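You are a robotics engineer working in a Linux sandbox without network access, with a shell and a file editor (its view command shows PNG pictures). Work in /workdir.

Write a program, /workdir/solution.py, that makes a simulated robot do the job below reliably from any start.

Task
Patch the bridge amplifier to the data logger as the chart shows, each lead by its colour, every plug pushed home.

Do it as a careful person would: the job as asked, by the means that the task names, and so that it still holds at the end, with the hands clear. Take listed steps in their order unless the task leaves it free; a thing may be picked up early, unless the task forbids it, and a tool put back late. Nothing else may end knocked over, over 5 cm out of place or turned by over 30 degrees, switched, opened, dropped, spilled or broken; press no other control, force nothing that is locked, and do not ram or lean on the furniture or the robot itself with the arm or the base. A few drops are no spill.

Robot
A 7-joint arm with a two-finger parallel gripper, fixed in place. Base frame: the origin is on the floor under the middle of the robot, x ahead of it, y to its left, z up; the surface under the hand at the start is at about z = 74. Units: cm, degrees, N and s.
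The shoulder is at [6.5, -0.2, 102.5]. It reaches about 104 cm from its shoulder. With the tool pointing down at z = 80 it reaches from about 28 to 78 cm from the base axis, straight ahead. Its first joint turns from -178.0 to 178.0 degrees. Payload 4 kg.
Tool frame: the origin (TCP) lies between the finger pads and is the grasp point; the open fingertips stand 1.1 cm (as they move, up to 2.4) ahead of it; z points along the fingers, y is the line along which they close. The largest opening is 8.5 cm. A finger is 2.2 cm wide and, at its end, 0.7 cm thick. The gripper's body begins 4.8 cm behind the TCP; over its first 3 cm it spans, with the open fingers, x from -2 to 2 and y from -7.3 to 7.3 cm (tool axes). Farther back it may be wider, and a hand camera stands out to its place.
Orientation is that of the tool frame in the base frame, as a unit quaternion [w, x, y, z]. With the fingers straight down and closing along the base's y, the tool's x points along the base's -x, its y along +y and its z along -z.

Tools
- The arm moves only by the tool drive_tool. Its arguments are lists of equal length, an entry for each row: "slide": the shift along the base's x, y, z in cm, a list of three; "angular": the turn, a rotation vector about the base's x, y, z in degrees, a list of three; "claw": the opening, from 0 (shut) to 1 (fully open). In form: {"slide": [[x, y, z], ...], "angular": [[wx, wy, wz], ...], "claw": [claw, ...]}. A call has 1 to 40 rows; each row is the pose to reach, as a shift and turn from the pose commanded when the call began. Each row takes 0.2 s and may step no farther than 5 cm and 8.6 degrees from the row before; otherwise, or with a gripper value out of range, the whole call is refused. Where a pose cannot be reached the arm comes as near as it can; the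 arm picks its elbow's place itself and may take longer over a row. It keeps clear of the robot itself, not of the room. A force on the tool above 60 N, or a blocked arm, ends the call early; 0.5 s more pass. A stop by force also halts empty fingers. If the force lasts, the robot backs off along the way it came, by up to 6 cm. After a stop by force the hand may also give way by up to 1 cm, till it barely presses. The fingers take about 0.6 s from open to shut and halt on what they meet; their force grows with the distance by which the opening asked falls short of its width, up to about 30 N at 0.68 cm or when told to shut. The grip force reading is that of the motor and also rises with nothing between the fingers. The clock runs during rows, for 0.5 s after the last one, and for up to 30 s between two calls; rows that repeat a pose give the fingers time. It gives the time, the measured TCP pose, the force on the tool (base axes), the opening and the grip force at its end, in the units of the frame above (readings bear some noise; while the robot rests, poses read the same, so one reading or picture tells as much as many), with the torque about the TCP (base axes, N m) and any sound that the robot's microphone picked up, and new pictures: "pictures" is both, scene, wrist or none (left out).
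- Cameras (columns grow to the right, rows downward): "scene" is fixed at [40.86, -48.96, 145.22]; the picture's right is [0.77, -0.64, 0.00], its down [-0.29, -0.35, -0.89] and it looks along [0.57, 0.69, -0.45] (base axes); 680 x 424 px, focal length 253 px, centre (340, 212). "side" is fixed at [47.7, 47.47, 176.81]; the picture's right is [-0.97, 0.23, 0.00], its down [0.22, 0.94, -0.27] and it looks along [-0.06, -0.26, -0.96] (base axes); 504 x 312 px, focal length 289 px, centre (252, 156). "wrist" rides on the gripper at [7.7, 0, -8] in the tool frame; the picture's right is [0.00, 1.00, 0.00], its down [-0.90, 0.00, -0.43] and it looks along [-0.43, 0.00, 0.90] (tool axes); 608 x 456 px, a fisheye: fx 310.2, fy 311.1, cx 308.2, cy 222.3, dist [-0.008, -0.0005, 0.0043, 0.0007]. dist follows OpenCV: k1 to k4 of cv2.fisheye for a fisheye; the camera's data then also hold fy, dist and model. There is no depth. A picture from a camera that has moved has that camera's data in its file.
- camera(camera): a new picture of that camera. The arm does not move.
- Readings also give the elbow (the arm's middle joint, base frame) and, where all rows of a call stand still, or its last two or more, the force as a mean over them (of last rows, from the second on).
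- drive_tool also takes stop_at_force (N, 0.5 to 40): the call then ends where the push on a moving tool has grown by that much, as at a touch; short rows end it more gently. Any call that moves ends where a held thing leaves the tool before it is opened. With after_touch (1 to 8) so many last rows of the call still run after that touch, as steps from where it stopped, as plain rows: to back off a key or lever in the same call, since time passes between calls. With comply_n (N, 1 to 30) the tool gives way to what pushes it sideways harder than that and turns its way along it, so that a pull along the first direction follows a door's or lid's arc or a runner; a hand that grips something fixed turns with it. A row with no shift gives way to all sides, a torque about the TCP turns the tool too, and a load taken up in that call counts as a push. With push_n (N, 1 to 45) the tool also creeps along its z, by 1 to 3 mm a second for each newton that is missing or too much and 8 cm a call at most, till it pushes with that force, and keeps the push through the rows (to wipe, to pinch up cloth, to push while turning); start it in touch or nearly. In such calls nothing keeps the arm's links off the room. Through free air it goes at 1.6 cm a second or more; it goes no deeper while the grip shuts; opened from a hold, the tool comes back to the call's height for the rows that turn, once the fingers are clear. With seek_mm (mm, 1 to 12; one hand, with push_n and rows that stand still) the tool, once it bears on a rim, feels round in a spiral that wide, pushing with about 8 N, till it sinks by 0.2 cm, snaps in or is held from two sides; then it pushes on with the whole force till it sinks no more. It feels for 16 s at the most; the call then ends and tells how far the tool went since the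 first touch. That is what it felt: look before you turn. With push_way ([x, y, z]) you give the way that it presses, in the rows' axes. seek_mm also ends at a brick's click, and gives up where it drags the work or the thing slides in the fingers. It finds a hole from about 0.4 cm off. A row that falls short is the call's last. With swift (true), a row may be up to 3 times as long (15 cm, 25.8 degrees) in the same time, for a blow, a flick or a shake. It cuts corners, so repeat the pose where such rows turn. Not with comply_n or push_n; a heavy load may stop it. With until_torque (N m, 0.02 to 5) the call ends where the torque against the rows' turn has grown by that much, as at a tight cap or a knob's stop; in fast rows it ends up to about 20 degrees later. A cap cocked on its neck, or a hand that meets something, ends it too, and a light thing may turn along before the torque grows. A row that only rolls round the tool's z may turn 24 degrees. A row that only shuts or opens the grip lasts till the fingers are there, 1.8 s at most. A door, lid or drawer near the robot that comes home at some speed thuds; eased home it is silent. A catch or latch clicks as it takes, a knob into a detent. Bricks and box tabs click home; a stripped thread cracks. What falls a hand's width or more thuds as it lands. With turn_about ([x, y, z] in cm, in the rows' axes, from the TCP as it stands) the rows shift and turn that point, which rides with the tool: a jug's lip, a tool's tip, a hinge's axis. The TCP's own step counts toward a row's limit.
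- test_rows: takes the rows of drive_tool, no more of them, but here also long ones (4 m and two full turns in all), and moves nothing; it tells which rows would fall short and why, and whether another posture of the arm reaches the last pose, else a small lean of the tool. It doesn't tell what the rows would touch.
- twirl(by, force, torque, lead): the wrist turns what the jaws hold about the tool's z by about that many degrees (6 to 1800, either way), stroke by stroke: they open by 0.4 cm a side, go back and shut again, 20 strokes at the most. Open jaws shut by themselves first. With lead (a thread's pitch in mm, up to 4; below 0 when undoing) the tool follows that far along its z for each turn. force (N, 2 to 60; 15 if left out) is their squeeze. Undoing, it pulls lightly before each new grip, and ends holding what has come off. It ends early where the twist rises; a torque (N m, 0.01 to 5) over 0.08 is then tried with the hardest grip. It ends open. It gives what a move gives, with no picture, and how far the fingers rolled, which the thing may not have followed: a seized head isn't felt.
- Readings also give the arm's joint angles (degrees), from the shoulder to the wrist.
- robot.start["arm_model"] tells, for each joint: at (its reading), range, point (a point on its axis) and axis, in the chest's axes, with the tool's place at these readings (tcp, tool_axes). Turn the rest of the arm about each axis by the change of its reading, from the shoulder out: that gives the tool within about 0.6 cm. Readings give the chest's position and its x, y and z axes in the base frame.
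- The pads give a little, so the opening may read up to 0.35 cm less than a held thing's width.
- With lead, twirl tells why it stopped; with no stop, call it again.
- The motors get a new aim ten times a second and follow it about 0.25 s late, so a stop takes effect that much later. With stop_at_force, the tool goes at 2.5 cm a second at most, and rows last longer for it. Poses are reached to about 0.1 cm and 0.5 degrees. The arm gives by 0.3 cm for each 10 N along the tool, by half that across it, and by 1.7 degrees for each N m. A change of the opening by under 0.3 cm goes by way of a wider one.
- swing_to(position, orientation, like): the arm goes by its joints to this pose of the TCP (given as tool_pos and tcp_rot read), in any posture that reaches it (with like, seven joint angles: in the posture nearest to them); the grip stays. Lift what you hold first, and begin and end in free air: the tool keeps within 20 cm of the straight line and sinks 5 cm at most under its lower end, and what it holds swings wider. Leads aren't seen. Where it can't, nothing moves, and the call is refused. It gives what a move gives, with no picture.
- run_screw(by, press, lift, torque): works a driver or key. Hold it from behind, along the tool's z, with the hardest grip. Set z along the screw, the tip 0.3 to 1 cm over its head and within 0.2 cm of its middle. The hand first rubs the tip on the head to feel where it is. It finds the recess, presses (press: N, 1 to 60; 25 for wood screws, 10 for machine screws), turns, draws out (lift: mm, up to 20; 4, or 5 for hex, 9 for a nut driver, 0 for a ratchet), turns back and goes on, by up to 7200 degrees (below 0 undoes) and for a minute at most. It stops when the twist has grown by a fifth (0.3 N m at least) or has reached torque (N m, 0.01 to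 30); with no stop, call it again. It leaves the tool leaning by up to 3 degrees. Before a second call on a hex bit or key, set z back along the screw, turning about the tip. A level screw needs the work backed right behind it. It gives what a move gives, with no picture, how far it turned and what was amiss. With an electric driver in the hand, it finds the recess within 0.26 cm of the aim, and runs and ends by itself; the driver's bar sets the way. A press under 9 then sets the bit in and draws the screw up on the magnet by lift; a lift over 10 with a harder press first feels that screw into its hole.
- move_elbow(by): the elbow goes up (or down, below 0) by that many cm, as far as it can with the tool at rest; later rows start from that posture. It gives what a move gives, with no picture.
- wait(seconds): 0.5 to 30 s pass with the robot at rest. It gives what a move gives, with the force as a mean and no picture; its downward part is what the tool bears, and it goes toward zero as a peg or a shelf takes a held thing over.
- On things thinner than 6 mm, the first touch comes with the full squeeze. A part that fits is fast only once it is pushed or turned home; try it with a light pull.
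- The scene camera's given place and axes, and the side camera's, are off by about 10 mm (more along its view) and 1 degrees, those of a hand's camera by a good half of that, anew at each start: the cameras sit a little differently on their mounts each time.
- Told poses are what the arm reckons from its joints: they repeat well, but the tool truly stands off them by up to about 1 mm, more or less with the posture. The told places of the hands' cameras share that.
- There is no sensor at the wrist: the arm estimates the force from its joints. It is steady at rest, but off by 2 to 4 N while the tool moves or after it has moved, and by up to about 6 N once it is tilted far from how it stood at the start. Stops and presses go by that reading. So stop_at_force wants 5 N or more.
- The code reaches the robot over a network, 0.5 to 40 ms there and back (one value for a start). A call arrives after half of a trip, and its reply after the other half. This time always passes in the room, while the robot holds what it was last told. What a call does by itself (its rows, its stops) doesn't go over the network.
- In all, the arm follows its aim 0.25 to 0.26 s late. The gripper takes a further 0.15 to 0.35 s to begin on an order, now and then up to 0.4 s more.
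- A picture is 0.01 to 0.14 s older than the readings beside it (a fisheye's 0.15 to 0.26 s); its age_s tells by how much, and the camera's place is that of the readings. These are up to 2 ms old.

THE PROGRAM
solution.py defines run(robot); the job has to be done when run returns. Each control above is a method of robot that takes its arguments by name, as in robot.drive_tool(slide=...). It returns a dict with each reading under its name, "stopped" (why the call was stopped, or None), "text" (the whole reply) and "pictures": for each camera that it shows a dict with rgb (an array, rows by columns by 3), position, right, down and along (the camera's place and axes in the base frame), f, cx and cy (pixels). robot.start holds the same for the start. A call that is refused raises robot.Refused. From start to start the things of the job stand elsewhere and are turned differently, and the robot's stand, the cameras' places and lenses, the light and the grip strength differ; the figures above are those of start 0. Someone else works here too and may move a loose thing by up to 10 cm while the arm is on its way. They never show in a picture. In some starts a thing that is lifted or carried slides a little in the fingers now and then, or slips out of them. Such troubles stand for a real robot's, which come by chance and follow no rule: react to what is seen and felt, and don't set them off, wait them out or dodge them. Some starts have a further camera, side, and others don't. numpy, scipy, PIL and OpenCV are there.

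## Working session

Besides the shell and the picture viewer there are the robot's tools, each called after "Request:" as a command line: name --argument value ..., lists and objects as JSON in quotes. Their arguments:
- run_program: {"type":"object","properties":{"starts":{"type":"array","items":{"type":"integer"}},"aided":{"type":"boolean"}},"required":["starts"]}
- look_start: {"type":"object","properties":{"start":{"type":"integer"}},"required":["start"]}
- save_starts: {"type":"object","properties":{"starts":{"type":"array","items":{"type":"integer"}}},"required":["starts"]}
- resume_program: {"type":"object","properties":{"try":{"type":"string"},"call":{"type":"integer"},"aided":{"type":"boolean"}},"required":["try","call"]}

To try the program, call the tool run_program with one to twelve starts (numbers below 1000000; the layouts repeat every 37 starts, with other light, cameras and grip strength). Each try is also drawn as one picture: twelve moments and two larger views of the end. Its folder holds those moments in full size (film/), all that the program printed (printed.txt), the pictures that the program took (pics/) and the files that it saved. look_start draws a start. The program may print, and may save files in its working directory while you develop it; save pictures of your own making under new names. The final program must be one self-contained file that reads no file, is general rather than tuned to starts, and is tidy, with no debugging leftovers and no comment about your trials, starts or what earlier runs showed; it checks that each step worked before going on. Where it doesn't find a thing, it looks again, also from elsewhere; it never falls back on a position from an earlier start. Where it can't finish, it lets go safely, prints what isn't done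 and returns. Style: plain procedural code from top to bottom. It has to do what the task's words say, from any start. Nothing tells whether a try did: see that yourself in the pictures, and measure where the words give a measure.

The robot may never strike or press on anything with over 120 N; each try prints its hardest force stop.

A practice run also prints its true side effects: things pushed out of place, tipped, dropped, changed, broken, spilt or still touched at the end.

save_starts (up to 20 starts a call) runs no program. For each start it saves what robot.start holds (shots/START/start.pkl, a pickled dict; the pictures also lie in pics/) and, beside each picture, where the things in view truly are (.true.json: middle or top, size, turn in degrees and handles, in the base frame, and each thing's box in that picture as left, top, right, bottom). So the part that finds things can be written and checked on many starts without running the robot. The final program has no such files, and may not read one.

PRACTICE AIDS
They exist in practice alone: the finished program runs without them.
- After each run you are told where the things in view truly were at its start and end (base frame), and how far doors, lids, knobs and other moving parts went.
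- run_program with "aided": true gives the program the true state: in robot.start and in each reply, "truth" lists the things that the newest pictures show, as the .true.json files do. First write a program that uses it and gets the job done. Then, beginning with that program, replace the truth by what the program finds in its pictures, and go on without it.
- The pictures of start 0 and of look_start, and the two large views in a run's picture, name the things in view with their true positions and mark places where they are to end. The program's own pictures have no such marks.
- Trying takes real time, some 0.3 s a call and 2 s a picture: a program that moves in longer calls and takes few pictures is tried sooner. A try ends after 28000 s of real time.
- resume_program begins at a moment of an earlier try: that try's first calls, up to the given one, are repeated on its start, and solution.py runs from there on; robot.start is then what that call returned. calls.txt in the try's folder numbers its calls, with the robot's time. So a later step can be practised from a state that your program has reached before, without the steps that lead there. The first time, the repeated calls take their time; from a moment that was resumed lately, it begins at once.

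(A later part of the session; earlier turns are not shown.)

```bash
cd /workdir; cat src/e_hand.py
```

```text
# ---------------------------------------------------------------- handling plugs

# Heights of the TCP: over a gripped plug's axis, to carry a plug over the patched leads, and to look.
GRIP_HEIGHT, CARRY, HIGH = 1.9, 16.5, 19.0
# A plug is held this far behind its barrel's middle, which keeps the fingers off the panel.
BEHIND = 0.3
# Where plugs are laid: between the apron and the bench's edge.
LANE = -15.5

# Ways to take a plug: where along it the fingers come down and how far open, where they slide to and shut,
# and what that costs. The last ones take the cable behind it, which serves to drag it clear.
GRIPS = [(-0.2, 2.8, -0.2, 0.0), (-0.2, 2.1, -0.2, 0.03), (0.5, 2.1, -0.2, 0.12), (-0.8, 2.1, -0.6, 0.1),
         (-1.6, 2.1, -0.2, 0.2), (1.5, 2.1, -0.2, 0.25), (-2.8, 1.2, -0.2, 0.3), (2.8, 1.0, -0.2, 0.4),
         (-4.0, 1.5, -0.2, 0.45), (4.2, 0.0, -0.2, 0.6), (-3.4, 2.1, -3.4, 2.5), (-4.8, 2.8, -4.8, 3.0)]


def rise(robot):
    """Draw the hand straight up out of the cables."""
    place = state["place"]
    if place[2] < HIGH - 1:
        drive(robot, leg(place + 2 * Z, step=1.0), leg(lifted(place, max(HIGH, place[2] + 2)), step=2.5))


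def view(robot, x, y, height):
    """A picture with the camera about over (x, y)."""
    rise(robot)
    place = np.array([x + 7.7, y, height])
    lean = lean_for((place, 0))
    return look(robot, leg(place + 8 * np.sin(np.radians(lean)) * X, [0, lean, 0], 2.8))


def survey(robot):
    """Two pictures of the whole mat."""
    side = 1 if state["place"][1] > 0 else -1
    return [view(robot, -18, y, 26) for y in (14 * side, -14 * side)]


def locate(robot, colour, pose):
    """Look at a plug from three sides; the pictures and its pose, which is None if it has gone."""
    x, side = min(pose[0] - 2, -9), 1 if state["place"][1] > pose[1] else -1
    cams = [view(robot, x + dx, pose[1] + dy, HIGH) for dx, dy in ((0, 9 * side), (-7, 0), (0, -9 * side))]
    near = [p for p in loose_plugs(cams, colour, pose[2]) if apart(p, pose) < 4]
    return cams, min(near, key=lambda p: apart(p, pose), default=None)


def failed_ways(pose):
    return [way for place, way in state["failed"] if np.linalg.norm(place - pose[:3]) < 1.5]


def make_grip(pose, yaw, lean, first=-0.2, opening=2.8, last=-0.2):
    """Poses for taking a plug; "level" is the lean at which it will then lie level in the hand."""
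    tilt = np.clip(pose[4], -15, 15)
    angles = np.array([yaw, lean + max(tilt, 0), 0])
    entry, place = (pose[:3] + along * heading(pose[3], tilt) - GRIP_HEIGHT * hand(*angles).apply(Z) for along in (first, last))
    return dict(entry=entry, place=place, angles=angles, opening=opening, behind=0.1 - last, level=angles[1] - tilt,
                reversed=abs(wrap(yaw - pose[3])) > 90)


def choose_grip(cams, pose, goal):
    """The way to take a plug that meets the fewest cables, avoiding ways that failed on it before."""
    cables = cables_near(cams, pose)
    middle = state["angles"][0] - state["reply"]["joint angles"][6]
    choices = []
    for skew, skew_cost in ((0, 0), (-12, 0.1), (12, 0.1), (-24, 0.3), (24, 0.3), (180, 2.0)):
        yaw = middle + wrap(pose[3] + skew - middle)
        lean = lean_for((pose[:3] + GRIP_HEIGHT * Z, yaw), (lifted(goal, CARRY), 0))
        for first, opening, last, cost in GRIPS:
            grip = make_grip(pose, yaw, lean, first, opening, last)
            entry, place, angles, wide = grip["entry"], grip["place"], grip["angles"], max(opening, 2.1)
            if abs(yaw - middle) > 155 or collides(entry, angles, wide) or collides(place, angles, wide):
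                continue
            cost += skew_cost + in_the_way(cables, entry, angles, opening) + 0.25 * in_the_way(cables, place, angles, wide)
            cost += sum(0.8 * (abs(first - f) < 1.1) + 0.3 * (skew == s) for f, s in failed_ways(pose))
            choices.append(dict(grip, cost=cost, way=(first, skew)))
    print("    grips", len(cables), [(c["way"], c["opening"], round(c["cost"], 2)) for c in sorted(choices, key=lambda c: c["cost"])[:3]])  #dev
    return min(choices, key=lambda choice: choice["cost"], default=None)


def holding():
    return state["reply"]["grip_width"] > 0.15


def holding_barrel():
    return abs(state["reply"]["grip_width"] - 2 * RADIUS) < 0.08


def let_go(robot):
    drive(robot, leg(opening=2.1, stay=2))
    rise(robot)


def held_frame(grip):
    """The point between the pads that lies on the held plug's axis, and the plug's own axes."""
    place, angles = tool_pose(state["reply"])
    return place + GRIP_HEIGHT * hand(*angles).apply(Z), hand(*angles) * hand(0, grip["level"]).inv()


def measure_hold(cam, grip):
    """Find how far behind its middle the barrel is held, from the edges that show between the fingers."""
    def rim(along, radius, angles):
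        return np.array([[along, radius * np.sin(a), radius * np.cos(a)] for a in np.radians(angles)])

    def slope(image, points):
        return sample(cam, image, middles[:, None] + points @ turns.transpose(0, 2, 1), 0.0).mean(1)

    level = cv2.GaussianBlur(np.log(cam["rgb"] + np.float32(12)), (0, 0), 0.8)
    down, right = (cv2.Sobel(level, -1, *order, scale=1 / 8) for order in ((0, 1), (1, 0)))
    ahead, aside, dip = np.reshape(np.meshgrid(np.arange(-1.6, 1.81, 0.05), np.arange(-0.2, 0.21, 0.1), range(-8, 9, 4)), (3, -1))
    pads, axes = held_frame(grip)
    middles = pads + axes.apply(np.c_[ahead, aside, 0 * dip])
    turns = (axes * Rotation.from_rotvec(np.outer(dip, Y), degrees=True)).as_matrix()
    arc, tail = np.linspace(-55, 55, 9), np.linspace([-2.05, 0.3, 0], [-1.55, 0.37, 0], 5)
    edges = [(0.5, slope(down, rim(1.75, 0.62, 0.8 * arc))), (1.0, slope(down, rim(HALF, RADIUS, arc))),
             (1.0, slope(down, rim(-HALF, RADIUS, arc))), (0.7, slope(down, rim(-HALF, RADIUS, np.r_[115:146:10, 215:246:10]))),
             (1.0, slope(down, rim(-2.15, 0.27, 1.8 * arc))), (1.5, (slope(right, tail) - slope(right, tail * [1, -1, 1])) / 4)]
    scores = sum(weight * (1 - 0.06 / (np.linalg.norm(edge, axis=1) + 0.06)) for weight, edge in edges)
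    scores -= 0.01 * np.abs(dip) + 0.1 * np.abs(ahead - BEHIND)
    best = ahead[scores.argmax()]
    print("    note a%.2f%s" % (best, "" if scores.max() - scores[np.abs(ahead - best) > 0.45].max() > 0.2 else "?"))  #dev
    if scores.max() - scores[np.abs(ahead - best) > 0.45].max() > 0.2:
        grip["behind"] = best


def held_well(cam, colour, grip):
    """Whether the fingers hold just this lead's barrel, cable towards the camera, so that it can go home."""
    if grip["reversed"] or not holding_barrel():
        print("    held 0", state["reply"]["grip_width"])  #dev
        return False
    measure_hold(cam, grip)
    pads, axes = held_frame(grip)
    lit = np.arange(-2.7, -1.2 if colour == "white" else 0.6, 0.1) + grip["behind"]
    strip = sheet(pads, axes.apply(Y), np.arange(-0.3, 0.31, 0.1), axes.apply(X), lit)
    cover = np.mean(sample(cam, likeness(cam, colour), strip, 0.0).max(1) > 0.4)
    print("    held", round(cover, 2), state["reply"]["grip_width"])  #dev
    return cover > (0.5 if colour == "white" else 0.75) and -0.2 < grip["behind"] < 1.15


def take(robot, grip):
    """Come down, slide to the plug and shut, again if the barrel sits off the pads; whether something is held."""
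    entry, place, angles = grip["entry"], grip["place"], grip["angles"]
    if settle(robot, leg(lifted(entry, max(CARRY, entry[2] + 5)), angles, grip["opening"]))["stopped"]:
        return False
    if not drive(robot, leg(entry + 2.5 * Z, angles, step=1.5))["stopped"]:
        drive(robot, leg(entry, step=0.6, stay=1), stop_at_force=10)
    if state["place"][2] > entry[2] + 0.3:
        return False
    for attempt in range(3):
        if apart(state["place"], place) > 0.1:
            drive(robot, leg(opening=2.1, stay=2), leg(place, step=0.6, stay=1))
        reply = drive(robot, leg(opening=0.0, stay=3), pictures="wrist")
        if grip["reversed"] or not holding_barrel() or "wrist" not in reply["pictures"] or attempt == 2:
            break
        measure_hold(camera_of(reply), grip)
        place = place + (grip["behind"] - BEHIND) * heading(angles[0])
        if -0.05 < grip["behind"] < 0.9 or collides(place, angles, 2.1):
            break
        grip["behind"] = BEHIND
    if not holding():
        drive(robot, leg(opening=2.1, stay=2))
    return state["opening"] == 0


def carry(robot, colour, to, angles):
    """Take the held plug up, round the front of the patched leads and over `to`; whether it is still held."""
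    start, front = state["place"], APRON[0] - 3
    height, y = CARRY, start[1]
    for socket, held in state["filled"].items():
        if held == colour:
            anchor = seat(socket)
            height = min(CARRY, anchor[2] + GRIP_HEIGHT + np.sqrt(max(SPAN ** 2 - apart(anchor, start) ** 2, 4)))
            y = np.clip(y, anchor[1] - 15, anchor[1] + 15)
    stops = [(lifted(start, max(height, start[2] + 1)), state["angles"]), ([front, y, CARRY], state["angles"]),
             ([front, to[1], CARRY], angles), (lifted(to, CARRY), angles)]
    for attempt in range(2):
        if not drive(robot, *[leg(*stop, step=2.0) for stop in stops])["stopped"] or not holding():
            break
        stops = [(lifted(state["place"], CARRY), state["angles"]), stops[-1]]
    return holding() and apart(state["place"], to) < 1


def lay_down(robot, colour, grip, spot):
    """Put the held plug down at a spot on the mat, pointing at the instruments as far as the grip allows.

    It stays low unless patched leads are in the way, since a lifted lead tends to lever itself off the bench.
    """
    angles = np.array([90 * np.sign(state["angles"][0]) * grip["reversed"], grip["angles"][1], 0])
    spot = lifted(spot, RADIUS) - grip["behind"] * heading(angles[0]) - GRIP_HEIGHT * hand(*angles).apply(Z)
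    if state["filled"] and in_apron(np.linspace(state["place"], spot)).any() or state["place"][2] > 8:
        carry(robot, colour, spot, angles)
    else:
        drive(robot, leg(lifted(state["place"], spot[2] + 2.5), step=1.0), leg(spot + 2.5 * Z, angles, step=1.5))
    if holding() and apart(state["place"], spot) < 1:
        drive(robot, leg(spot + 2.5 * Z, step=2.0))
        drive(robot, leg(spot + 0.1 * Z, step=0.6), stop_at_force=8)
    let_go(robot)


def push_home(robot, touch, angles):
    """Feel for the hole round `touch`, where the pin would just meet the panel; whether the plug snapped in."""
    for left, up in ((0, 0.05), (0, 0.3), (0, -0.2), (0, 0.55), (0, -0.45), (0.3, 0.05), (-0.3, 0.05)):
        aim = touch + left * Y + up * Z
        settle(robot, leg(aim - 0.7 * X, angles, step=1.0))
        state["heard"].discard("snap")
        reply = drive(robot, leg(aim - 0.4 * X), leg(aim + 2.0 * X, step=0.3), stop_at_force=17)
        depth = (state["place"] - touch)[0]
        print("    push", left, up, "depth %.2f" % depth, reply.get("heard"))  #dev
        if "snap" not in state["heard"] and reply["stopped"] and depth > 0.4 and holding():
            reply = drive(robot, leg(touch + depth * X, angles, stay=1), leg(touch + 2.0 * X, step=0.3), stop_at_force=24)
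            print("    push again depth %.2f" % (state["place"] - touch)[0], reply.get("heard"))  #dev
        if "snap" in state["heard"]:
            return True
        settle(robot, leg(lifted(aim, state["place"][2]) - 0.9 * X, step=0.7))
        if not holding_barrel() or not reply["stopped"]:
            break
    return False


def plug_in(robot, colour, grip, socket):
    """Carry the held plug to its socket, push it home and let go; whether it snapped in."""
    angles = np.array([0, grip["level"], 0])
    mouth = SOCKETS[socket] - TIP * X - GRIP_HEIGHT * hand(*angles).apply(Z)
    ready = mouth - (grip["behind"] + 1.4) * X
    above = state["filled"].get(("logger", socket[1])) if socket[0] == "amplifier" else None
    aside = 2.3 * Y * np.sign(state["chart"][above][0][1] - socket[1]) if above else 0 * Y
    if not carry(robot, colour, ready + aside, angles):
        return False
    cam = look(robot, leg(ready + aside + 2 * Z, angles, step=1.5), leg(ready + 2 * Z, step=1.0), leg(ready, step=1.0))
    if not held_well(cam, colour, grip) or np.linalg.norm(state["place"] - ready) > 0.5:
        return False
    if not push_home(robot, mouth - (grip["behind"] - 0.1) * X, angles):
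        return False
    state["filled"][socket] = colour
    let_go(robot)
    return True


def give_up_plug(robot, colour, grip, cams, twins, pose):
    """Lay a plug that did not go in where it is easier to take; after a carry, a loose lead goes well onto the bench."""
    carried = state["place"][2] > 4.5 and colour not in state["filled"].values()
    wish = [-6, 23 * np.sign(pose[1])] if carried else [pose[0] if abs(pose[1]) > 20 else LANE, pose[1]]
    if holding():
        lay_down(robot, colour, grip, clear_spot(cams, colour, twins, wish))
    else:
        let_go(robot)


def move_plug(robot, colour, pose, cams, twins, socket=None, wish=None):
    """Put a loose plug into a socket, or else lay it near `wish`; whether that worked."""
    close, seen = locate(robot, colour, pose)
    if seen is None:
        state["ghosts"].append((colour, pose))
        print("    note gone")  #dev
        return False
    grip = choose_grip(close, seen, SOCKETS[socket] - 3 * X if socket else wish)
    state["failed"] += [(seen[:3], grip["way"])] if grip else 2 * [(seen[:3], (np.inf, None))]
    if grip is None or not take(robot, grip):
        rise(robot)
        return False
    if socket is None:
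        lay_down(robot, colour, grip, clear_spot(cams, colour, twins, wish))
        return True
    lift = leg(state["place"] + 1.5 * Z, step=0.7)
    if held_well(look(robot, lift), colour, grip) and plug_in(robot, colour, grip, socket):
        return True
    give_up_plug(robot, colour, grip, cams, twins, seen)
    return False


def replug(robot, colour, socket, cams, tow=False):
    """Pull a plug and push it home anew; with `tow`, first draw the lead's other end out to a clear spot by it."""
    pose = seat(socket)
    grip = make_grip(pose, 0, lean_for((pose[:3] + GRIP_HEIGHT * Z, 0)))
    del state["filled"][socket]
    rise(robot)
    if not take(robot, grip) or not holding_barrel():
        state["filled"][socket] = colour
        let_go(robot)
        return
    drive(robot, leg(state["place"] - 2.5 * X, step=0.3))
    state["heard"].discard("pop")
    if tow and holding():
        sides = [clear_spot(cams, colour, [], [LANE, np.clip(pose[1] + side, -27, 27)]) for side in (17, -17)]
        spot = max(sides, key=lambda side: min(abs(side[1] - pose[1]), 15) + 0.2 * abs(side[1]))
        out = np.array([LANE, pose[1], CARRY])
        print("    note tow", spot.round(0))  #dev
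        drive(robot, *[leg(place, step=2.0) for place in (lifted(state["place"], CARRY), out, lifted(spot - 3 * X, 34), out)])
    if not holding() or not plug_in(robot, colour, grip, socket):
        give_up_plug(robot, colour, grip, cams, [], pose)
```

```bash
cd /workdir; cat src/f_job.py src/dev.py; cat dl.py ev.py
```

```text
# ---------------------------------------------------------------- the job

def study_chart(robot, panels):
    """Read the chart, from further places if need be."""
    for place, lean in (([-2, 0, 38], 40), ([0, 0, 34], 48), ([-2, 6, 36], 45), ([-2, -6, 36], 45)):
        chart = read_chart(look(robot, leg(place, [0, lean, 0], FULL_OPENING)), panels)
        if chart:
            print("chart:", ", ".join(f"{colour} {a[1] + 1} to {b[1] + 1}" for colour, (a, b) in chart.items()))
            return chart
    return None


def balance_white(cams):
    """Take the grey mat as the pictures' white."""
    mat = sheet(0 * Z, X, np.arange(-20, -3, 0.5), Y, np.arange(-25, 25, 0.5))
    white = np.nanmedian([sample(cam, cam["rgb"].astype(np.float32), mat) for cam in cams], (0, 1, 2))
    state["white"] = np.float32(white / white.mean())


def empty_sockets(colour):
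    return [socket for socket in state["chart"][colour] if socket not in state["filled"]]


def inspect(robot):
    """Look at the panels from several sides: strike off sockets that have lost their plugs, reseat those that stand out."""
    state["heard"].discard("pop")
    rise(robot)
    cams = [look(robot, leg([-6, y, 20], [0, 20, 0], FULL_OPENING)) for y in (-12, -4, 4, 12)]
    for socket, colour in list(state["filled"].items()):
        pose, score = max((fit_plug([cam], colour, seat(socket), [0]) for cam in cams), key=lambda fit: fit[1])
        empty = sum(measure_socket(cam, socket, 0.3) is not None for cam in cams)
        print("    socket", socket, colour, empty, round(score, 2), round(pose[0] - seat(socket)[0], 2))  #dev
        if empty and score < 0.7:
            del state["filled"][socket]
        elif score > 0.7 and pose[0] < seat(socket)[0] - 0.6:
            replug(robot, colour, socket, cams)


def search(robot, colour):
    """Look for a lead's loose plugs from further places and at further heights."""
    for y in (0, 24, -24):
        cams = [view(robot, x, y + dy, 23) for x, dy in ((-12, 7), (-24, 0), (-12, -7))]
        for level in (RADIUS, 4.0, 7.5):
            found = loose_plugs(cams, colour, level)
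            if found:
                return found
    state["ghosts"].clear()
    return []


def clear_apron(robot):
    """Draw back the plugs over which the patched leads would come to stand, and draw in those near the edge."""
    tries = dict.fromkeys(COLOURS, 0)
    while True:
        cams = survey(robot)
        covered = covering(cams, COLOURS)
        plugs = {colour: loose_plugs(cams, colour) for colour in COLOURS}
        astray = [(covered[colour] + 0.01 * abs(pose[0]) - 2 * (pose[0] < -23), colour, pose)
                  for colour in COLOURS for pose in plugs[colour] if (in_apron(pose) or pose[0] < -23) and tries[colour] < 4]
        if not astray:
            return
        _, colour, pose = min(astray, key=lambda entry: entry[0])
        tries[colour] += 1
        print("clear", colour, pose.round(1))  #dev
        move_plug(robot, colour, pose, cams, [p for p in plugs[colour] if p is not pose], wish=[LANE, pose[1]])


def next_lead(cams, setbacks):
    """A lead that is half done; else one that lies on top and won't hang in front of an empty socket."""
    todo = [colour for colour in COLOURS if empty_sockets(colour)]
    covered = covering(cams, todo)

    def cost(colour):
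        column = state["chart"][colour][1][1]
        overhang = ("amplifier", column) not in state["filled"]
        return (setbacks[colour] + 6 * len(empty_sockets(colour)) + 3 * covered[colour]
                + overhang * (0.6 + 0.02 * column if column in (0, 6) else 1.0))

    print("    order", {c: round(cost(c), 1) for c in todo})  #dev
    return min(todo, key=cost)


def patch(robot):
    """Plug in lead after lead, the amplifier's end first, until a look at the panels finds all in place."""
    setbacks, spread = dict.fromkeys(COLOURS, 0), set()
    for _ in range(50):
        if "pop" in state["heard"] or len(state["filled"]) == len(SOCKETS):
            inspect(robot)
        if len(state["filled"]) == len(SOCKETS):
            return
        cams = survey(robot)
        colour = next_lead(cams, setbacks)
        socket, anchors = empty_sockets(colour)[0], [s for s in state["chart"][colour] if s in state["filled"]]
        y = SOCKETS[socket][1]
        plugs = loose_plugs(cams, colour) or search(robot, colour)
        plugs.sort(key=lambda pose: abs(pose[1] - y) + 10 * len(failed_ways(pose)))
        print("job", colour, socket, [p.round(1) for p in plugs])  #dev
        if anchors and (not plugs or len(failed_ways(plugs[0])) >= 2 or TOW(colour)):
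            setbacks[colour] += 1
            replug(robot, colour, anchors[0], cams, tow=True)
        elif not plugs:
            setbacks[colour] += 3
        elif len(plugs) == 2 and colour not in spread and abs(plugs[1][1] - y) < (12 if abs(plugs[1][1]) < 20 else 8):
            spread.add(colour)
            move_plug(robot, colour, plugs[1], cams, plugs[:1], wish=[LANE, y + 16 * np.sign(plugs[1][1] - plugs[0][1])])
        elif not move_plug(robot, colour, plugs[0], cams, plugs[1:], socket):
            setbacks[colour] += 1


def run(robot):
    state.update(reply=robot.start, mount=np.zeros(6), opening=FULL_OPENING, filled={}, failed=[], ghosts=[], heard=set())
    state["raw"] = ()  #dev
    set_bench(np.zeros(4))
    panels = find_panels(robot)
    if panels is None:
        print("not done: the amplifier and the logger were not found")
        return
    state["chart"] = study_chart(robot, panels)
    if state["chart"] is None:
        print("not done: the chart could not be read")
        return
    balance_white(survey(robot))
    clear_apron(robot)
    patch(robot)
    rise(robot)
    settle(robot, leg([-12, 0, 26], [0, 10, 0], FULL_OPENING))
    missing = [f"{colour} in {row} socket {k + 1}" for colour in COLOURS for row, k in empty_sockets(colour)]
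    print("not done: " + ", ".join(missing) if missing else "all seven leads are patched")


import pickle as _pk, time as _tm
import builtins as _bi
np.set_printoptions(suppress=True, legacy='1.25', linewidth=200)
def print(*a, **k):
    if str(a[0]).startswith(('not done', 'all seven')): _bi.print(*a)
    with open('debug.txt', 'a') as o: _bi.print(*a, file=o)
def _short(r):
    p, t = tool_pose(r); F = bench_axes(state['bench']).inv().apply(r.get('mean force', r['wrist_force']))
    e = t * [1, -1, 1]
    extra = [s[:60] for s in r['text'].split('\n') if s.split(':')[0] not in ('time_s','tool_pos','tcp_rot','wrist_force','wrist_torque','grip_width','finger_force','joint angles','elbow','chest position','chest axes','mean force',"joints allow a turn about the tool's z of")]
    return 't %.1f pos %.2f %.2f %.2f ang %.1f %.1f %.1f F %.1f %.1f %.1f w %.2f g %.0f q %s %s' % (r['time_s'], *p, e[0], -e[1], e[2], *F, r['grip_width'], r['finger_force'], ' '.join('%.0f' % q for q in r['joint angles']), extra or '')
class _Spy:
    def __init__(s, robot): s.r = robot; s.start = robot.start; s.Refused = robot.Refused; s.n = 0
    def __getattr__(s, name):
        f = getattr(s.r, name)
        def g(**kw):
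            t = _tm.time(); r = f(**kw); s.n += 1
            if 'tool_pos' in r:
                print('  #%d %s %s%.1fs' % (s.n, name[:5], 'P ' if r.get('pictures') else '', _tm.time() - t), _short(r), flush=True)
                d = {k: v for k, v in r.items()}
                d['n'] = s.n; d['state'] = {k: v for k, v in state.items() if k not in ('reply', 'raw')}; d['state']['filled'] = dict(state['filled']); d['state']['heard'] = set(); d['kw'] = kw
                with open('log.pkl', 'ab') as o: _pk.dump(d, o)
            return r
        return g
_run = run
def run(robot):
    global TOW_TEST
    if any(np.allclose(robot.start['tool_pos'], p, atol=.03) for p in TOW_AT): TOW_TEST = ('yellow', 'blue', 'black')
    try: _run(_Spy(robot))
    finally: _pk.dump({k: v for k, v in state.items() if k != 'reply'}, open('state.pkl', 'wb'))
_towed = set()
def TOW(colour):
    if colour in TOW_TEST and colour not in _towed:
        _towed.add(colour); return True
TOW_TEST = ()
TOW_AT = [[32.68, 32.36, 108.58], [19.63, 32.09, 110.31], [47.03, 15.31, 112.97]]
import os,sys,pickle,glob,numpy as np,cv2,importlib.util,types
np.set_printoptions(suppress=True,precision=2,linewidth=160)
def src(parts=None):
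    m=types.ModuleType('m')
    for f in sorted(glob.glob('/workdir/src/[a-w]_*.py')): exec(compile(open(f).read(),f,'exec'),m.__dict__)
    return m
def log(run):
    L=[]
    with open(f'/workdir/runs/{run}/log.pkl','rb') as f:
        while True:
            try: L.append(pickle.load(f))
            except EOFError: break
    return L
def cams(m,run):
    L=log(run); st=L[-1]['state']; m.state.update(st)
    return {d['n']:dict(m.mounted(d['pictures']['wrist'],st['mount'],st['bench']),reply=d) for d in L if 'wrist' in d.get('pictures',{})}
def save(f,im): cv2.imwrite(f,np.nan_to_num(im).clip(0,255).astype('u1')[...,::-1] if im.ndim==3 else np.nan_to_num(im).clip(0,255).astype('u1'))
import sys,re,glob
# compact event list of a run: ev.py RUN [from [to]]
def events(r):
    n=0; out=[]
    for s in open(f'/workdir/runs/{r}/debug.txt'):
        s=s.rstrip()
        if s.startswith('  #'):
            n=int(s.split()[0][1:]); ex=s[s.index(' ['):] if ' [' in s else ''
            for k,t in (('pop','POP'),('left the tool','LEFT'),('out of reach','REACH'),('passed its limit','FORCE'),('thud','THUD'),('blocked','BLOCK')):
                if k in ex: out[-1]+=f' {t}#{n}'
        elif s.startswith(('job','clear')):
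            w=s.replace("('amplifier', ",'A').replace("('logger', ",'L').replace('array','')
            P=[np.array(x.replace(',',' ').split(),float) for x in re.findall(r'\[([-\d., ]+)\]',w)]
            out.append(f'#{n} '+' '.join(w.split()[:3 if s[0]=="j" else 2]).rstrip(')')+' '+' '.join('(%.0f,%.0f%s,%.0f)'%(p[0],p[1],',z%.1f'%p[2] if p[2]>.8 else '',p[3]) for p in P))
        elif s.startswith('    grips'):
            g=re.search(r'\(\(([-\d.]+), ([-\d]+)\), ([\d.]+), ([\d.]+)',s)
            out[-1]+=' g:NONE' if not g else ' g' if float(g[4])<.05 else f' g{g[1]}/{g[2]}:{g[4]}'
        elif s.startswith('    held'):
            w=s.split(); out[-1]+=' h' if float(w[1])>.75 and abs(float(w[2])-1.4)<.08 else f' H{w[1]}/{w[2]}'
        elif s.startswith('    push'): out[-1]+=' SNAP' if 'snap' in s else ' m'+s.split('depth ')[1].split()[0]
        elif s.startswith('    socket'):
            if not out[-1].split()[1].startswith('insp'): out.append(f'#{n} inspect')
            if re.search(r'\) \w+ [1-9] ',s): out[-1]+=' '+re.sub(r"[(',)]",'',' '.join(s.split()[1:4]))
        elif s.startswith('    note'):
            w=s[9:]
            if not (w[0]=='a' and w[-1]!='?' and -.05<float(w[1:])<.7): out[-1]+=' '+w
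        elif s.startswith(('not done','all seven','panels','chart')): out.append(f'#{n} '+s[:110])
    return out
import numpy as np
if __name__=='__main__':
    a=int(sys.argv[2]) if len(sys.argv)>2 else 0; b=int(sys.argv[3]) if len(sys.argv)>3 else 9999
    for r in sys.argv[1].split(','):
        print('==',r)
        print('\n'.join(e for e in events(r) if a<=int(e.split()[0][1:])<=b))
```

```bash
cd /workdir; cat src/b_panel.py src/b_reading.py; cat sh.py sv.py tk.py ft.py t13.py; ls runs | tail -15; df -h . | tail -1
```

```text
# ---------------------------------------------------------------- the panels

def search_panels(picture):
    """Rough bench frame from the regular pattern of sockets and labels, and its score (up to 1)."""
    cam = mounted(picture, np.zeros(6), np.array([0, 0, BENCH_Z, 0]))
    light = np.log(cv2.GaussianBlur(grey(cam), (0, 0), 1.3) + 8)
    cell, margin = 0.5, 44
    xs, ys = np.arange(-40, 115, cell), np.arange(-115, 115, cell)
    bands = [(back, sign, sample(cam, light, sheet((up + above) * Z, Y, ys, X, xs)))
             for (back, up), sign in zip(ROWS.values(), (-1, 1)) for above in (0.0, 2.2)]
    best = (0.0, None)
    for yaw in range(-120, 121, 3):
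        ahead, left = heading(yaw)[:2] / cell, heading(yaw + 90)[:2] / cell
        total = 0
        for back, sign, band in bands:
            beside = [cv2.warpAffine(band, np.float32([[1, 0, d[1]], [0, 1, d[0]]]), band.shape[::-1],
                                     borderValue=np.nan) for d in (left * PITCH / 2, -left * PITCH / 2)]
            mark = np.minimum(sign * (band - beside[0]), sign * (band - beside[1]))
            mark = np.nan_to_num(np.clip(mark / 0.15, -0.7, 1))
            for k in range(-3, 4):
                i, j = np.round(back * ahead + k * PITCH * left).astype(int)
                total = total + mark[margin + i:len(xs) - margin + i, margin + j:len(ys) - margin + j] / 28
        i, j = np.unravel_index(total.argmax(), total.shape)
        if total[i, j] > best[0]:
            best = (total[i, j], np.array([xs[i + margin], ys[j + margin], BENCH_Z, yaw]))
    return best


def measure_socket(cam, socket, reach):
    """The pixel of an empty socket's middle, if it shows within `reach` of where it should."""
    cell, half = 0.05, 22
    radius = np.hypot(*np.mgrid[-half:half + 1, -half:half + 1]) * cell
    ring, panel = (0.3, 0.5) if socket[0] == "amplifier" else (0.4, 0.1)
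    pattern = np.where(radius < 0.3, 0.05, np.where(radius < 0.95, ring, panel))
    pattern = cv2.GaussianBlur(pattern.astype(np.float32), (0, 0), 1.2)
    span = np.arange(-half - int(reach / cell), half + int(reach / cell) + 1) * cell
    patch = sample(cam, grey(cam), sheet(SOCKETS[socket], Y, span, Z, span), 0.0)
    fit = cv2.matchTemplate(patch, pattern, cv2.TM_CCOEFF_NORMED)
    i, j = np.unravel_index(fit.argmax(), fit.shape)
    if fit[i, j] < 0.75 or min(i, j) == 0 or max(i, j) == len(fit) - 1:
        return None
    dy, dz = [0.5 * (a - c) / (a - 2 * b + c) for a, b, c in (fit[i, j - 1:j + 2], fit[i - 1:i + 2, j])]
    return project(cam, SOCKETS[socket] + (span[j + half] + dy * cell) * Y + (span[i + half] + dz * cell) * Z)


def fit_panels(pictures, reach):
    """Fit the bench frame and the camera's mounting to the sockets seen; their number and error."""
    seen = []
    for picture in pictures:
        cam = mounted(picture, state["mount"], state["bench"])
        found = [(SOCKETS[s], measure_socket(cam, s, reach)) for s in SOCKETS]
        found = [pair for pair in found if pair[1] is not None]
        if found:
            seen.append((picture, *map(np.array, zip(*found))))
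    count = sum(len(points) for _, points, _ in seen)
    if count < 6:
        return count, np.inf

    def misfit(v):
        errors = [(project(mounted(picture, v[:6], v[6:]), points) - pixels).ravel()
                  for picture, points, pixels in seen]
        return np.concatenate([*errors, 0.5 * v[:6], [v[8] - BENCH_Z]])

    fit = least_squares(misfit, np.r_[state["mount"], state["bench"]], loss="soft_l1", f_scale=0.5)
    state["mount"] = fit.x[:6]
    set_bench(fit.x[6:])
    return count, np.median(np.abs(fit.fun))


def find_panels(robot):
    """Find the instruments and calibrate the wrist camera on them; the picture that shows the chart."""
    score, guess = search_panels(robot.start["pictures"]["wrist"])
    bearings = [np.degrees(np.arctan2(guess[1], guess[0] - 6))] if score > 0.6 else []
    for bearing in bearings + [25, -30, 75, -75]:
        set_bench(np.zeros(4))
        state["mount"] = np.zeros(6)
        face(robot, bearing)
        score, guess = search_panels(look(robot, leg(opening=3.0)))
        if score < 0.6:
            continue
        set_bench(guess)
        pictures = [look(robot, leg([-7, 0, 27], [0, 42, 0]))]
        score, guess = search_panels(pictures[0])
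        if score < 0.6:
            continue
        set_bench(guess)
        if fit_panels(pictures, 1.8)[0] < 8 or fit_panels(pictures, 0.8)[0] < 13:
            continue
        for place, angles in (([-4, 6, 18], [-40, 15, 0]), ([-4, 0, 20], [0, 20, 20]),
                              ([-4, -6, 18], [40, 15, 0]), ([-4, 0, 14], [0, 5, 0])):
            pictures.append(look(robot, leg(place, angles)))
            fit_panels(pictures, 1.2)
        count, error = fit_panels(pictures, 0.4)
        print(f"panels: {count} sightings of sockets, error {error:.2f} px")
        if count >= 40 and error < 0.5:
            return mounted(pictures[0], state["mount"], state["bench"])
    return None


# ---------------------------------------------------------------- the chart

# The card behind the logger: a point on it, the way down it, and how far apart its rows are.
CARD, CARD_DOWN, LINE = np.array([22.05, 0.0, 24.0]), -heading(0, 70), 2.4
# The colour of each lead's bar, as a share of the card's white.
BAR_COLOURS = {"red": (0.85, 0.2, 0.2), "orange": (1.0, 0.5, 0.15), "yellow": (0.95, 0.85, 0.25), "green": (0.2, 0.62, 0.33),
               "blue": (0.2, 0.38, 0.8), "white": (1.0, 1.0, 1.0), "black": (0.15, 0.15, 0.15)}


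def lettering(cam, middle, down, width, height, ink):
    """The writing in that window, cut to its own size and scaled for comparing; `ink` is 1 if light, -1 if dark."""
    window = sheet(middle, -Y, np.arange(-width / 2, width / 2, 0.04), down, np.arange(-height / 2, height / 2, 0.04))
    patch = cv2.GaussianBlur(ink * sample(cam, grey(cam), window, 0.0), (0, 0), 1.0)
    patch = (patch - np.percentile(patch, 30)) / (np.percentile(patch, 99) - np.percentile(patch, 30) + 1e-6)
    _, blobs, stats, _ = cv2.connectedComponentsWithStats(np.uint8(patch > 0.45))
    letters = [k for k in np.flatnonzero(stats[:, cv2.CC_STAT_AREA] > 40) if k and k in blobs[len(blobs) // 2]]
    x, y, w, h = cv2.boundingRect(np.uint8(np.isin(blobs, letters) | (not letters)))
    patch = cv2.GaussianBlur(cv2.resize(patch[y:y + h, x:x + w], (48, 24), interpolation=cv2.INTER_AREA), (0, 0), 1.2).ravel()
    return (patch - patch.mean()) / (np.linalg.norm(patch - patch.mean()) + 1e-6)


def read_chart(cam, panels):
    """For each colour its two sockets, by matching the chart's writing to the panels'; None if in doubt."""
    cell, across, down = 0.08, np.arange(-17, 17, 0.08), np.arange(-12, 15, 0.08)
    card = sample(cam, cam["rgb"].astype(np.float32), sheet(CARD, -Y, across, CARD_DOWN, down), 0.0)
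    v, u = np.mgrid[-3.6 * LINE:3.6 * LINE:cell, -11:11:cell]
    bars = (np.abs(u) < 9.7) & (np.abs(v) < 3.5 * LINE) & (np.abs((v + LINE / 2) % LINE - LINE / 2) < 0.9)
    _, _, _, (j, i) = cv2.minMaxLoc(cv2.matchTemplate(card.min(2), np.float32(~bars), cv2.TM_CCOEFF_NORMED))
    lines = [CARD - (across[j] + 11) * Y + (down[i] + (k + 0.6) * LINE) * CARD_DOWN for k in range(7)]

    def tint(line, spots):
        points = sheet(line, Y, np.array(spots), CARD_DOWN, np.arange(-0.4, 0.5, 0.1))
        return np.median(sample(cam, cam["rgb"].astype(np.float32), points, 0.0), (0, 1)) + 1

    tints = np.array([tint(line, [-8, -7, -6, 6, 7, 8]) / tint(line, [-11.5, -11, -10.5, 10.3]) for line in lines])
    matches = [1 - np.linalg.norm(tints[:, None] - list(BAR_COLOURS.values()), axis=2)]
    for row, offset, width, ink in (("amplifier", 13.75, 7.0, -1), ("logger", -12.9, 4.0, 1)):
        written = [lettering(cam, line + offset * Y, CARD_DOWN, width, LINE, -1) for line in lines]
        labels = [lettering(panels, SOCKETS[row, k] + 2.2 * Z, -Z, PITCH, 2.2, ink) for k in range(7)]
        matches.append(np.inner(written, labels))
    picks = [linear_sum_assignment(match, maximize=True)[1] for match in matches]
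    state["raw"] = matches, picks, tints, lines  #dev
    if min(match[range(7), pick].mean() for match, pick in zip(matches, picks)) < 0.7:
        return None
    return {list(BAR_COLOURS)[colour]: (("amplifier", int(a)), ("logger", int(b))) for colour, a, b in zip(*picks)}
import sys,re
r,a,b=sys.argv[1],int(sys.argv[2]),int(sys.argv[3]); n=0
for s in open(f'/workdir/runs/{r}/debug.txt'):
    s=s.rstrip()
    if s.startswith('  #'):
        n=int(s.split()[0][1:])
        s=re.sub(r' drive (P )?[\d.]+s t [\d.]+',r' \1',s); s=re.sub(r' g \d+ q( -?\d+){7}','',s); s=re.sub(r'stopped in row \d+: the force on the tool changed[^\']*','touch',s)
    if a<=n<=b: print(s.strip()[:150])
from dl import *
m=src()
# sv.py RUN n1,n2,... : plan views of the surveys that end at or just before these calls
r=sys.argv[1]; C=cams(m,r)
S=[n for n,c in C.items() if abs(c['reply']['tool_pos'][2]-100)<.4 and n-1 in C and abs(C[n-1]['reply']['tool_pos'][2]-100)<.4]
if sys.argv[2].startswith('all'): sel=S[int(sys.argv[3]):int(sys.argv[4])]
else: sel=[max(k for k in S if k<=int(n)) for n in sys.argv[2].split(',')]
out=[]; cell=.14
P=m.sheet(.7*m.Z,-m.Y,np.arange(-36,36,cell),-m.X,np.arange(-10,32,cell))
for n in sel:
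    im=np.zeros(P.shape,'f4')
    for c in (C[n-1],C[n]):
        v=m.sample(c,c['rgb'].astype('f4'),P,0.0)*110/np.median(c['rgb'][:200]); k=P[...,1]*c['place'][1]>0
        im[k]=v[k]
    im=im.clip(0,255).astype('u1'); cv2.putText(im,str(n),(4,18),0,.6,(255,255,0))
    for x in (0,-10,-20,-30): cv2.line(im,(0,int((10-x)/cell)),(8,int((10-x)/cell)),(255,255,0))
    out.append(im)
n=min(3,len(out))
while len(out)%n: out.append(out[0]*0)
save(os.environ.get('O','v/a.png'),np.vstack([np.hstack(out[i:i+n]) for i in range(0,len(out),n)]))
from dl import *
m=src()
# tk.py RUN:n ... close view before the take at call n, with the fingers' footprints
out=[]
for a in sys.argv[1:]:
    r,ns=a.split(':'); C=cams(m,r); L={d['n']:d for d in log(r)}
    for n in map(int,ns.split(',')):
        k=max(k for k in C if k<n)
        m.state['angles']=np.zeros(3); p,ang=m.tool_pose(L[n+2]); w=L[n+1]['grip_width']
        c=C[k-1]; cell=.06; R=7
        im=m.sample(c,c['rgb'].astype('f4'),m.sheet(m.lifted(p,.7),-m.Y,np.arange(-R,R,cell),-m.X,np.arange(-R,R,cell)),0.)*120/np.median(c['rgb'][:200])
        im=im.clip(0,255).astype('u1')
        for s in (-1,1):
            Q=np.array([u*m.heading(ang[0])+s*v*m.heading(ang[0]+90) for u,v in ((-1.1,w/2),(1.1,w/2),(1.1,w/2+.7),(-1.1,w/2+.7))])
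            cv2.polylines(im,[np.int32((R-Q[:,1::-1])/cell)],True,(0,255,255))
        cv2.putText(im,f'{r[9:]} {n} z{p[2]:.1f}',(2,12),0,.45,(255,255,0)); out.append(im)
n=min(6,len(out))
while len(out)%n: out.append(out[0]*0)
save('v/a.png',np.vstack([np.hstack(out[i:i+n]) for i in range(0,len(out),n)]))
import sys,re,glob
# failed takes
for r in sorted(glob.glob(f'runs/{sys.argv[1]}_*')):
    L=open(r+'/debug.txt').read().split('\n'); tot=0
    for i,s in enumerate(L):
        if s.startswith('    grips') and '((' in s:
            g=re.search(r'\(\(([-\d.]+), ([-\d]+)\), ([\d.]+), ([\d.]+)',s); tot+=1
            seg=[]
            for t in L[i+1:]:
                if t.startswith(('job','clear','    order','    grips')): break
                if t.startswith('  #'): seg.append(t)
            W=[float(re.search(r' w (\S+)',t)[1]) for t in seg[:5]]
            if any(1.3<w<1.48 for w in W[3:]): continue
            if float(g[4])>float(sys.argv[2]): continue
            p=[re.search(r'pos (\S+) (\S+) (\S+) .* F (\S+) (\S+) (\S+)',t) for t in seg[:4]]
            st=[k for k,t in enumerate(seg[:5]) if 'stopped' in t]
            print(r[9:],seg[0].split()[0],g.groups(),'z',[x[3] for x in p[1:]],'Fz',[x[6] for x in p[1:3]],'w',W[2:],'stop',st)
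from dl import *
import re
m=src()
def tr(d,name):
    st=d['state']; out=[]
    for t in d.get('truth',[]):
        if t['name']==name: out.append(np.r_[m.bench_axes(st['bench']).inv().apply(np.array(t['centre'])-st['bench'][:3]),m.wrap(t.get('yaw',0)-90-st['bench'][3]),t.get('tilt',90)])
    return out
if __name__=='__main__':
  for r in ('010_start0','010_start12'):
    L={d['n']:d for d in log(r)}; n=0
    for s in open(f'runs/{r}/debug.txt'):
        if s.startswith('  #'): n=int(s.split()[0][1:])
        if s.startswith('plug'):
            col=s.split()[1]; p=np.array(re.search(r'\[(.*)\]',s).group(1).split(),float)
            T=tr(L[n],col+' plug')
            if T: print(n,col,p,min(T,key=lambda t:np.hypot(*(t-p)[:2])))
  d=L[19]; print(d['truth'][:3])
011_start18
011_start25
011_start28
012_start10
012_start11
012_start13
012_start17
012_start19
012_start20
012_start3
012_start4
012_start6
012_start7
012_start8
012_start9
/dev/vda        252G  8.7G   73G  11% /
```

```bash
cd /workdir; python ev.py 012_start7,012_start19,012_start9
```

```text
== 012_start7
#8 panels: 60 sightings of sockets, error 0.09 px
#9 chart: red 1 to 3, green 2 to 1, blue 3 to 5, yellow 4 to 2, white 5 to 7, orange 6 to 4, black 7 to 6
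#13 clear yellow (-7,-7,21) g
#27 clear red (-7,17,-2) g
#41 clear black (-8,-14,12) g
#55 clear orange (-8,4,9) g
#69 clear yellow (-11,-3,1) g
#83 clear orange (-12,10,-7) g
#97 clear yellow (-13,-10,-2) g
#113 job green A1 (-16,-0,-8) (-16,-6,-10) g-1.6/-12:0.75 h h SNAP
#130 job green L0 (-16,-7,-80) g1.5/0:0.43 h h SNAP
#147 job yellow A3 (-8,-2,-66) (-16,-5,-80) g
#161 job yellow A3 (-7,6,41) (-14,-18,-37) g-0.2/0:0.08 h h SNAP
#177 job yellow L1 (-15,-15,-39) g-0.2/0:0.09 h h SNAP
#193 job orange A5 (-15,4,-8) (-15,10,-1) g h h SNAP
#209 job orange L3 (-16,5,83) g-2.8/0:0.66 h h SNAP
#226 job black A6 (-16,-12,46) (-11,-21,21) g
#240 job black A6 (-16,-12,41) (-15,-29,-22) g h h SNAP
#256 job black L5 (-14,-29,-72) g h h SNAP
#272 job white A4 (0,-28,z1.1,30) (-9,-33,30) g h h SNAP
#288 job white L6 (-13,-22,-72) g1.5/0:0.37 h a0.65? h SNAP
#305 job blue A2 (-14,26,-23) (-12,31,-24) g-0.2/0:0.12 h h SNAP
#321 job blue L4 (-18,24,95) g1.5/0:0.34 h h SNAP
#338 job red A0 (-15,16,-10) (-13,20,-15) g
#352 job red A0 (-15,16,-18) (-16,28,12) g h h SNAP
#368 job red L2 (-12,30,68) g-2.8/0:0.52 h h SNAP
#387 inspect
#388 all seven leads are patched
== 012_start19
#8 panels: 57 sightings of sockets, error 0.08 px
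#9 chart: red 1 to 3, green 2 to 1, blue 3 to 5, yellow 4 to 2, white 5 to 7, orange 6 to 4, black 7 to 6
#13 clear orange (-7,17,5) g
#27 clear green (-7,-10,2) g
#41 clear black (-10,-15,15) g
#55 clear yellow (-10,4,4) g
#71 job green A1 (-14,-6,-12) (-15,-10,-10) g h h SNAP
#87 job green L0 (-17,-4,-88) g1.5/0:0.38 h h SNAP
#104 job yellow A3 (-13,-0,6) (-15,5,9) g
#118 job yellow A3 (-14,0,-21) (-17,18,23) g h h SNAP
#134 job yellow L1 (-17,17,z1.2,84) g1.5/0:0.77 h h m0.40 SNAP
#154 job orange A5 (-19,9,76) (-15,14,z1.4,33) gone
#159 job white A4 (-12,-29,9) (-16,-34,15) g h h SNAP
#175 job white L6 (-15,-23,-80) g1.5/0:0.52 h a0.70? h SNAP
#192 job blue A2 (-13,27,-1) (-13,32,-2) g h h SNAP
#208 job blue L4 (-21,22,96) g1.5/0:0.42 h h SNAP
#225 job orange A5 (-14,14,z1.3,33) g-1.6/-12:0.96 a1.05 h h m-0.04 SNAP
#247 job orange L3 (-5,-3,-167) g-0.8/-24:2.05
#256 job orange L3 (-5,-3,-165) g-0.8/-24:3.13 POP#262 a0.95 a0.95 h POP#266 a1.00 H0.61/1.36
#276 inspect amplifier 4 white logger 4 blue
#278 job blue L4 (-6,1,31) g-2.8/-12:0.71 h h SNAP
#295 job orange L3 (-15,-2,54) g-2.8/0:0.47 h h SNAP
#312 job white A4 (-2,-3,z0.9,33) g-3.4/0:3.39 H0/0.24 POP#321
#329 inspect amplifier 2 blue logger 4 blue logger 3 orange
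#331 job white A4 (-3,-3,z1.3,45) g-3.4/-24:6.63
#340 job orange L3 (-10,-10,z1.5,-14) g-0.8/0:0.31 H0/1.24
#356 job orange L3 (-15,-10,49) g-0.2/0:0.12 h h SNAP
#375 job white A4 (-29,13,90) gone
#380 job white A4 (-7,-16,z7.6,-166) gone
#385 job white A4 (-5,-15,z7.6,33) gone
#390 job white A4 (-11,-11,z3.6,62) gone
#395 job black A6 (-13,-15,25) g-2.8/0:0.85 h h SNAP
#421 job black L5 (-0,-22,-4) g-0.2/0:0.1
#439 job black L5 (-1,-22,-4) g-1.6/-12:0.35
#451 job black L5 (-0,-21,3) POP#456 tow [-16. -27.   0.] POP#457 h SNAP
#467 inspect logger 6 white
#478 job black L5  POP#483 tow [-16. -27.   0.] h SNAP
#501 job black L5  POP#506 tow [-16. -27.   0.] h SNAP
#521 job black L5 (-31,18,-34) gone
#535 job black L5  a-0.05 POP#540 tow [-16. -27.   0.] h SNAP
#549 job red A0 (-16,19,-8) (-17,16,3) g-0.8/12:0.2 a0.90
#566 job red A0 (-16,18,32) (-16,3,-20) g-0.2/0:0.06 h h SNAP
#582 job red L2 (-13,3,-69) g1.5/0:0.76 h h SNAP
#599 job blue A2 (-22,-2,139) (-17,-4,z1.2,-122) g-1.6/12:0.51 THUD#612
#614 job blue A2 (-19,-12,125) (-17,-17,-73) g0.5/0:0.16 h a-0.25 h THUD#626
#641 job black L5  POP#646 tow [-16. -27.   0.] h SNAP
#655 job blue A2 (-17,-13,z1.4,174) (-12,-15,z1.2,50) g1.5/-24:0.85 a-0.75 H0/0.32
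#678 job black L5 (-5,-18,24) g h h SNAP
#694 job blue A2 (-15,-14,z1.2,-180) (-9,-14,z1.4,58) g-0.2/24:0.3 h h SNAP
#712 job blue L4 (-9,-12,z1.4,38) g-0.2/0:0.1 h h m0.32 m0.93 SNAP
#732 job white A4 (-17,-8,z0.9,-158) (-14,-0,90) g1.5/-12:0.51
#747 job white A4 (-13,11,z1.1,57) (-16,12,z1.0,8) g-2.8/-12:1.0 H0/0.76
#763 job white A4 (-15,9,z1.0,-2) (-17,22,6) g-0.8/0:0.16 H0.69/1.4 h SNAP
#780 job white L6 (-13,8,z1.1,41) g-4.0/0:1.33
#792 job white L6 (-9,10,32) g1.5/0:1.87 a-1.10 H0/0.32 POP#804
#812 inspect amplifier 3 yellow logger 1 yellow
#814 job yellow A3 (-3,3,z1.9,147) (-9,6,-42) g:NONE
#819 job yellow A3 (-9,6,-42) (-3,3,z2.0,147) g-1.6/-12:1.2 h h SNAP
#842 job yellow L1 (-0,-2,2) gone
#853 job yellow L1 (-2,2,z2.9,-42) gone
#857 not done: yellow in logger socket 2, white in logger socket 7
== 012_start9
#8 panels: 60 sightings of sockets, error 0.08 px
#9 chart: red 1 to 3, green 2 to 1, blue 3 to 5, yellow 4 to 2, white 5 to 7, orange 6 to 4, black 7 to 6
#13 clear orange (-10,13,-22) g
#27 clear yellow (-6,-2,28) g
#43 job green A1 (-14,-8,8) (-13,-12,6) g h h SNAP
#59 job green L0 (-16,-8,-79) g1.5/0:0.43 h h SNAP
#76 job yellow A3 (-14,-0,-10) (-13,-3,-1) g-0.2/0:0.08
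#85 job yellow A3 (-14,-0,-10) (-13,-3,-1) g-0.2/0:0.07 h h SNAP
#101 job yellow L1 (-3,-8,-11) g-0.8/0:0.1 a0.75 a0.75 h a0.75 h SNAP
#118 job orange A5 (-14,9,-0) (-15,15,0) g-0.2/0:0.18 h h SNAP
#134 job orange L3 (-14,8,74) g-2.8/0:0.58 a0.85 a0.80 h a0.75 h SNAP
#151 job black A6 (-9,-19,22) (-8,-23,24) g h h SNAP
#167 job black L5 (-12,-29,-63) g h h SNAP
#183 job white A4 (1,-25,z1.0,30) (4,-29,z0.9,29) g h h SNAP
#199 job white L6 (-15,-22,-80) g-2.8/0:0.52 h h SNAP
#216 job blue A2 (-11,23,-6) (-10,27,-6) g-0.2/0:0.25 h h SNAP
#232 job blue L4 (-11,26,46) g1.5/0:0.34 a-0.95 a-0.85 a-0.75 h
#252 job blue L4 (-8,21,40) g a0.15? H0.55/1.36
#267 job blue L4 (-6,25,45) g1.5/0:0.42 a-0.45 h h SNAP
#286 job red A0 (-2,21,-12) (-1,29,5) g h h SNAP
#302 job red L2 (-8,27,51) g-0.2/0:0.25 h h SNAP
#320 inspect
#321 all seven leads are patched
```

View /workdir/start0/pics/000_side.png

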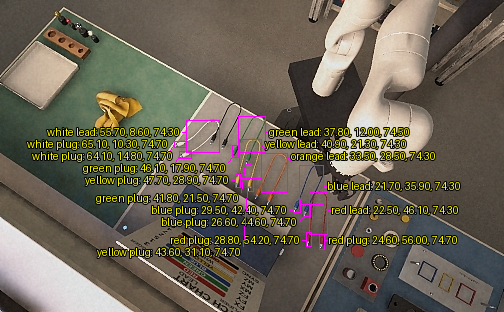

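```bash
cd /workdir; python sv.py 012_start19 13,71,87,104,134,154,192,225,247
```

```text
(no output)
```

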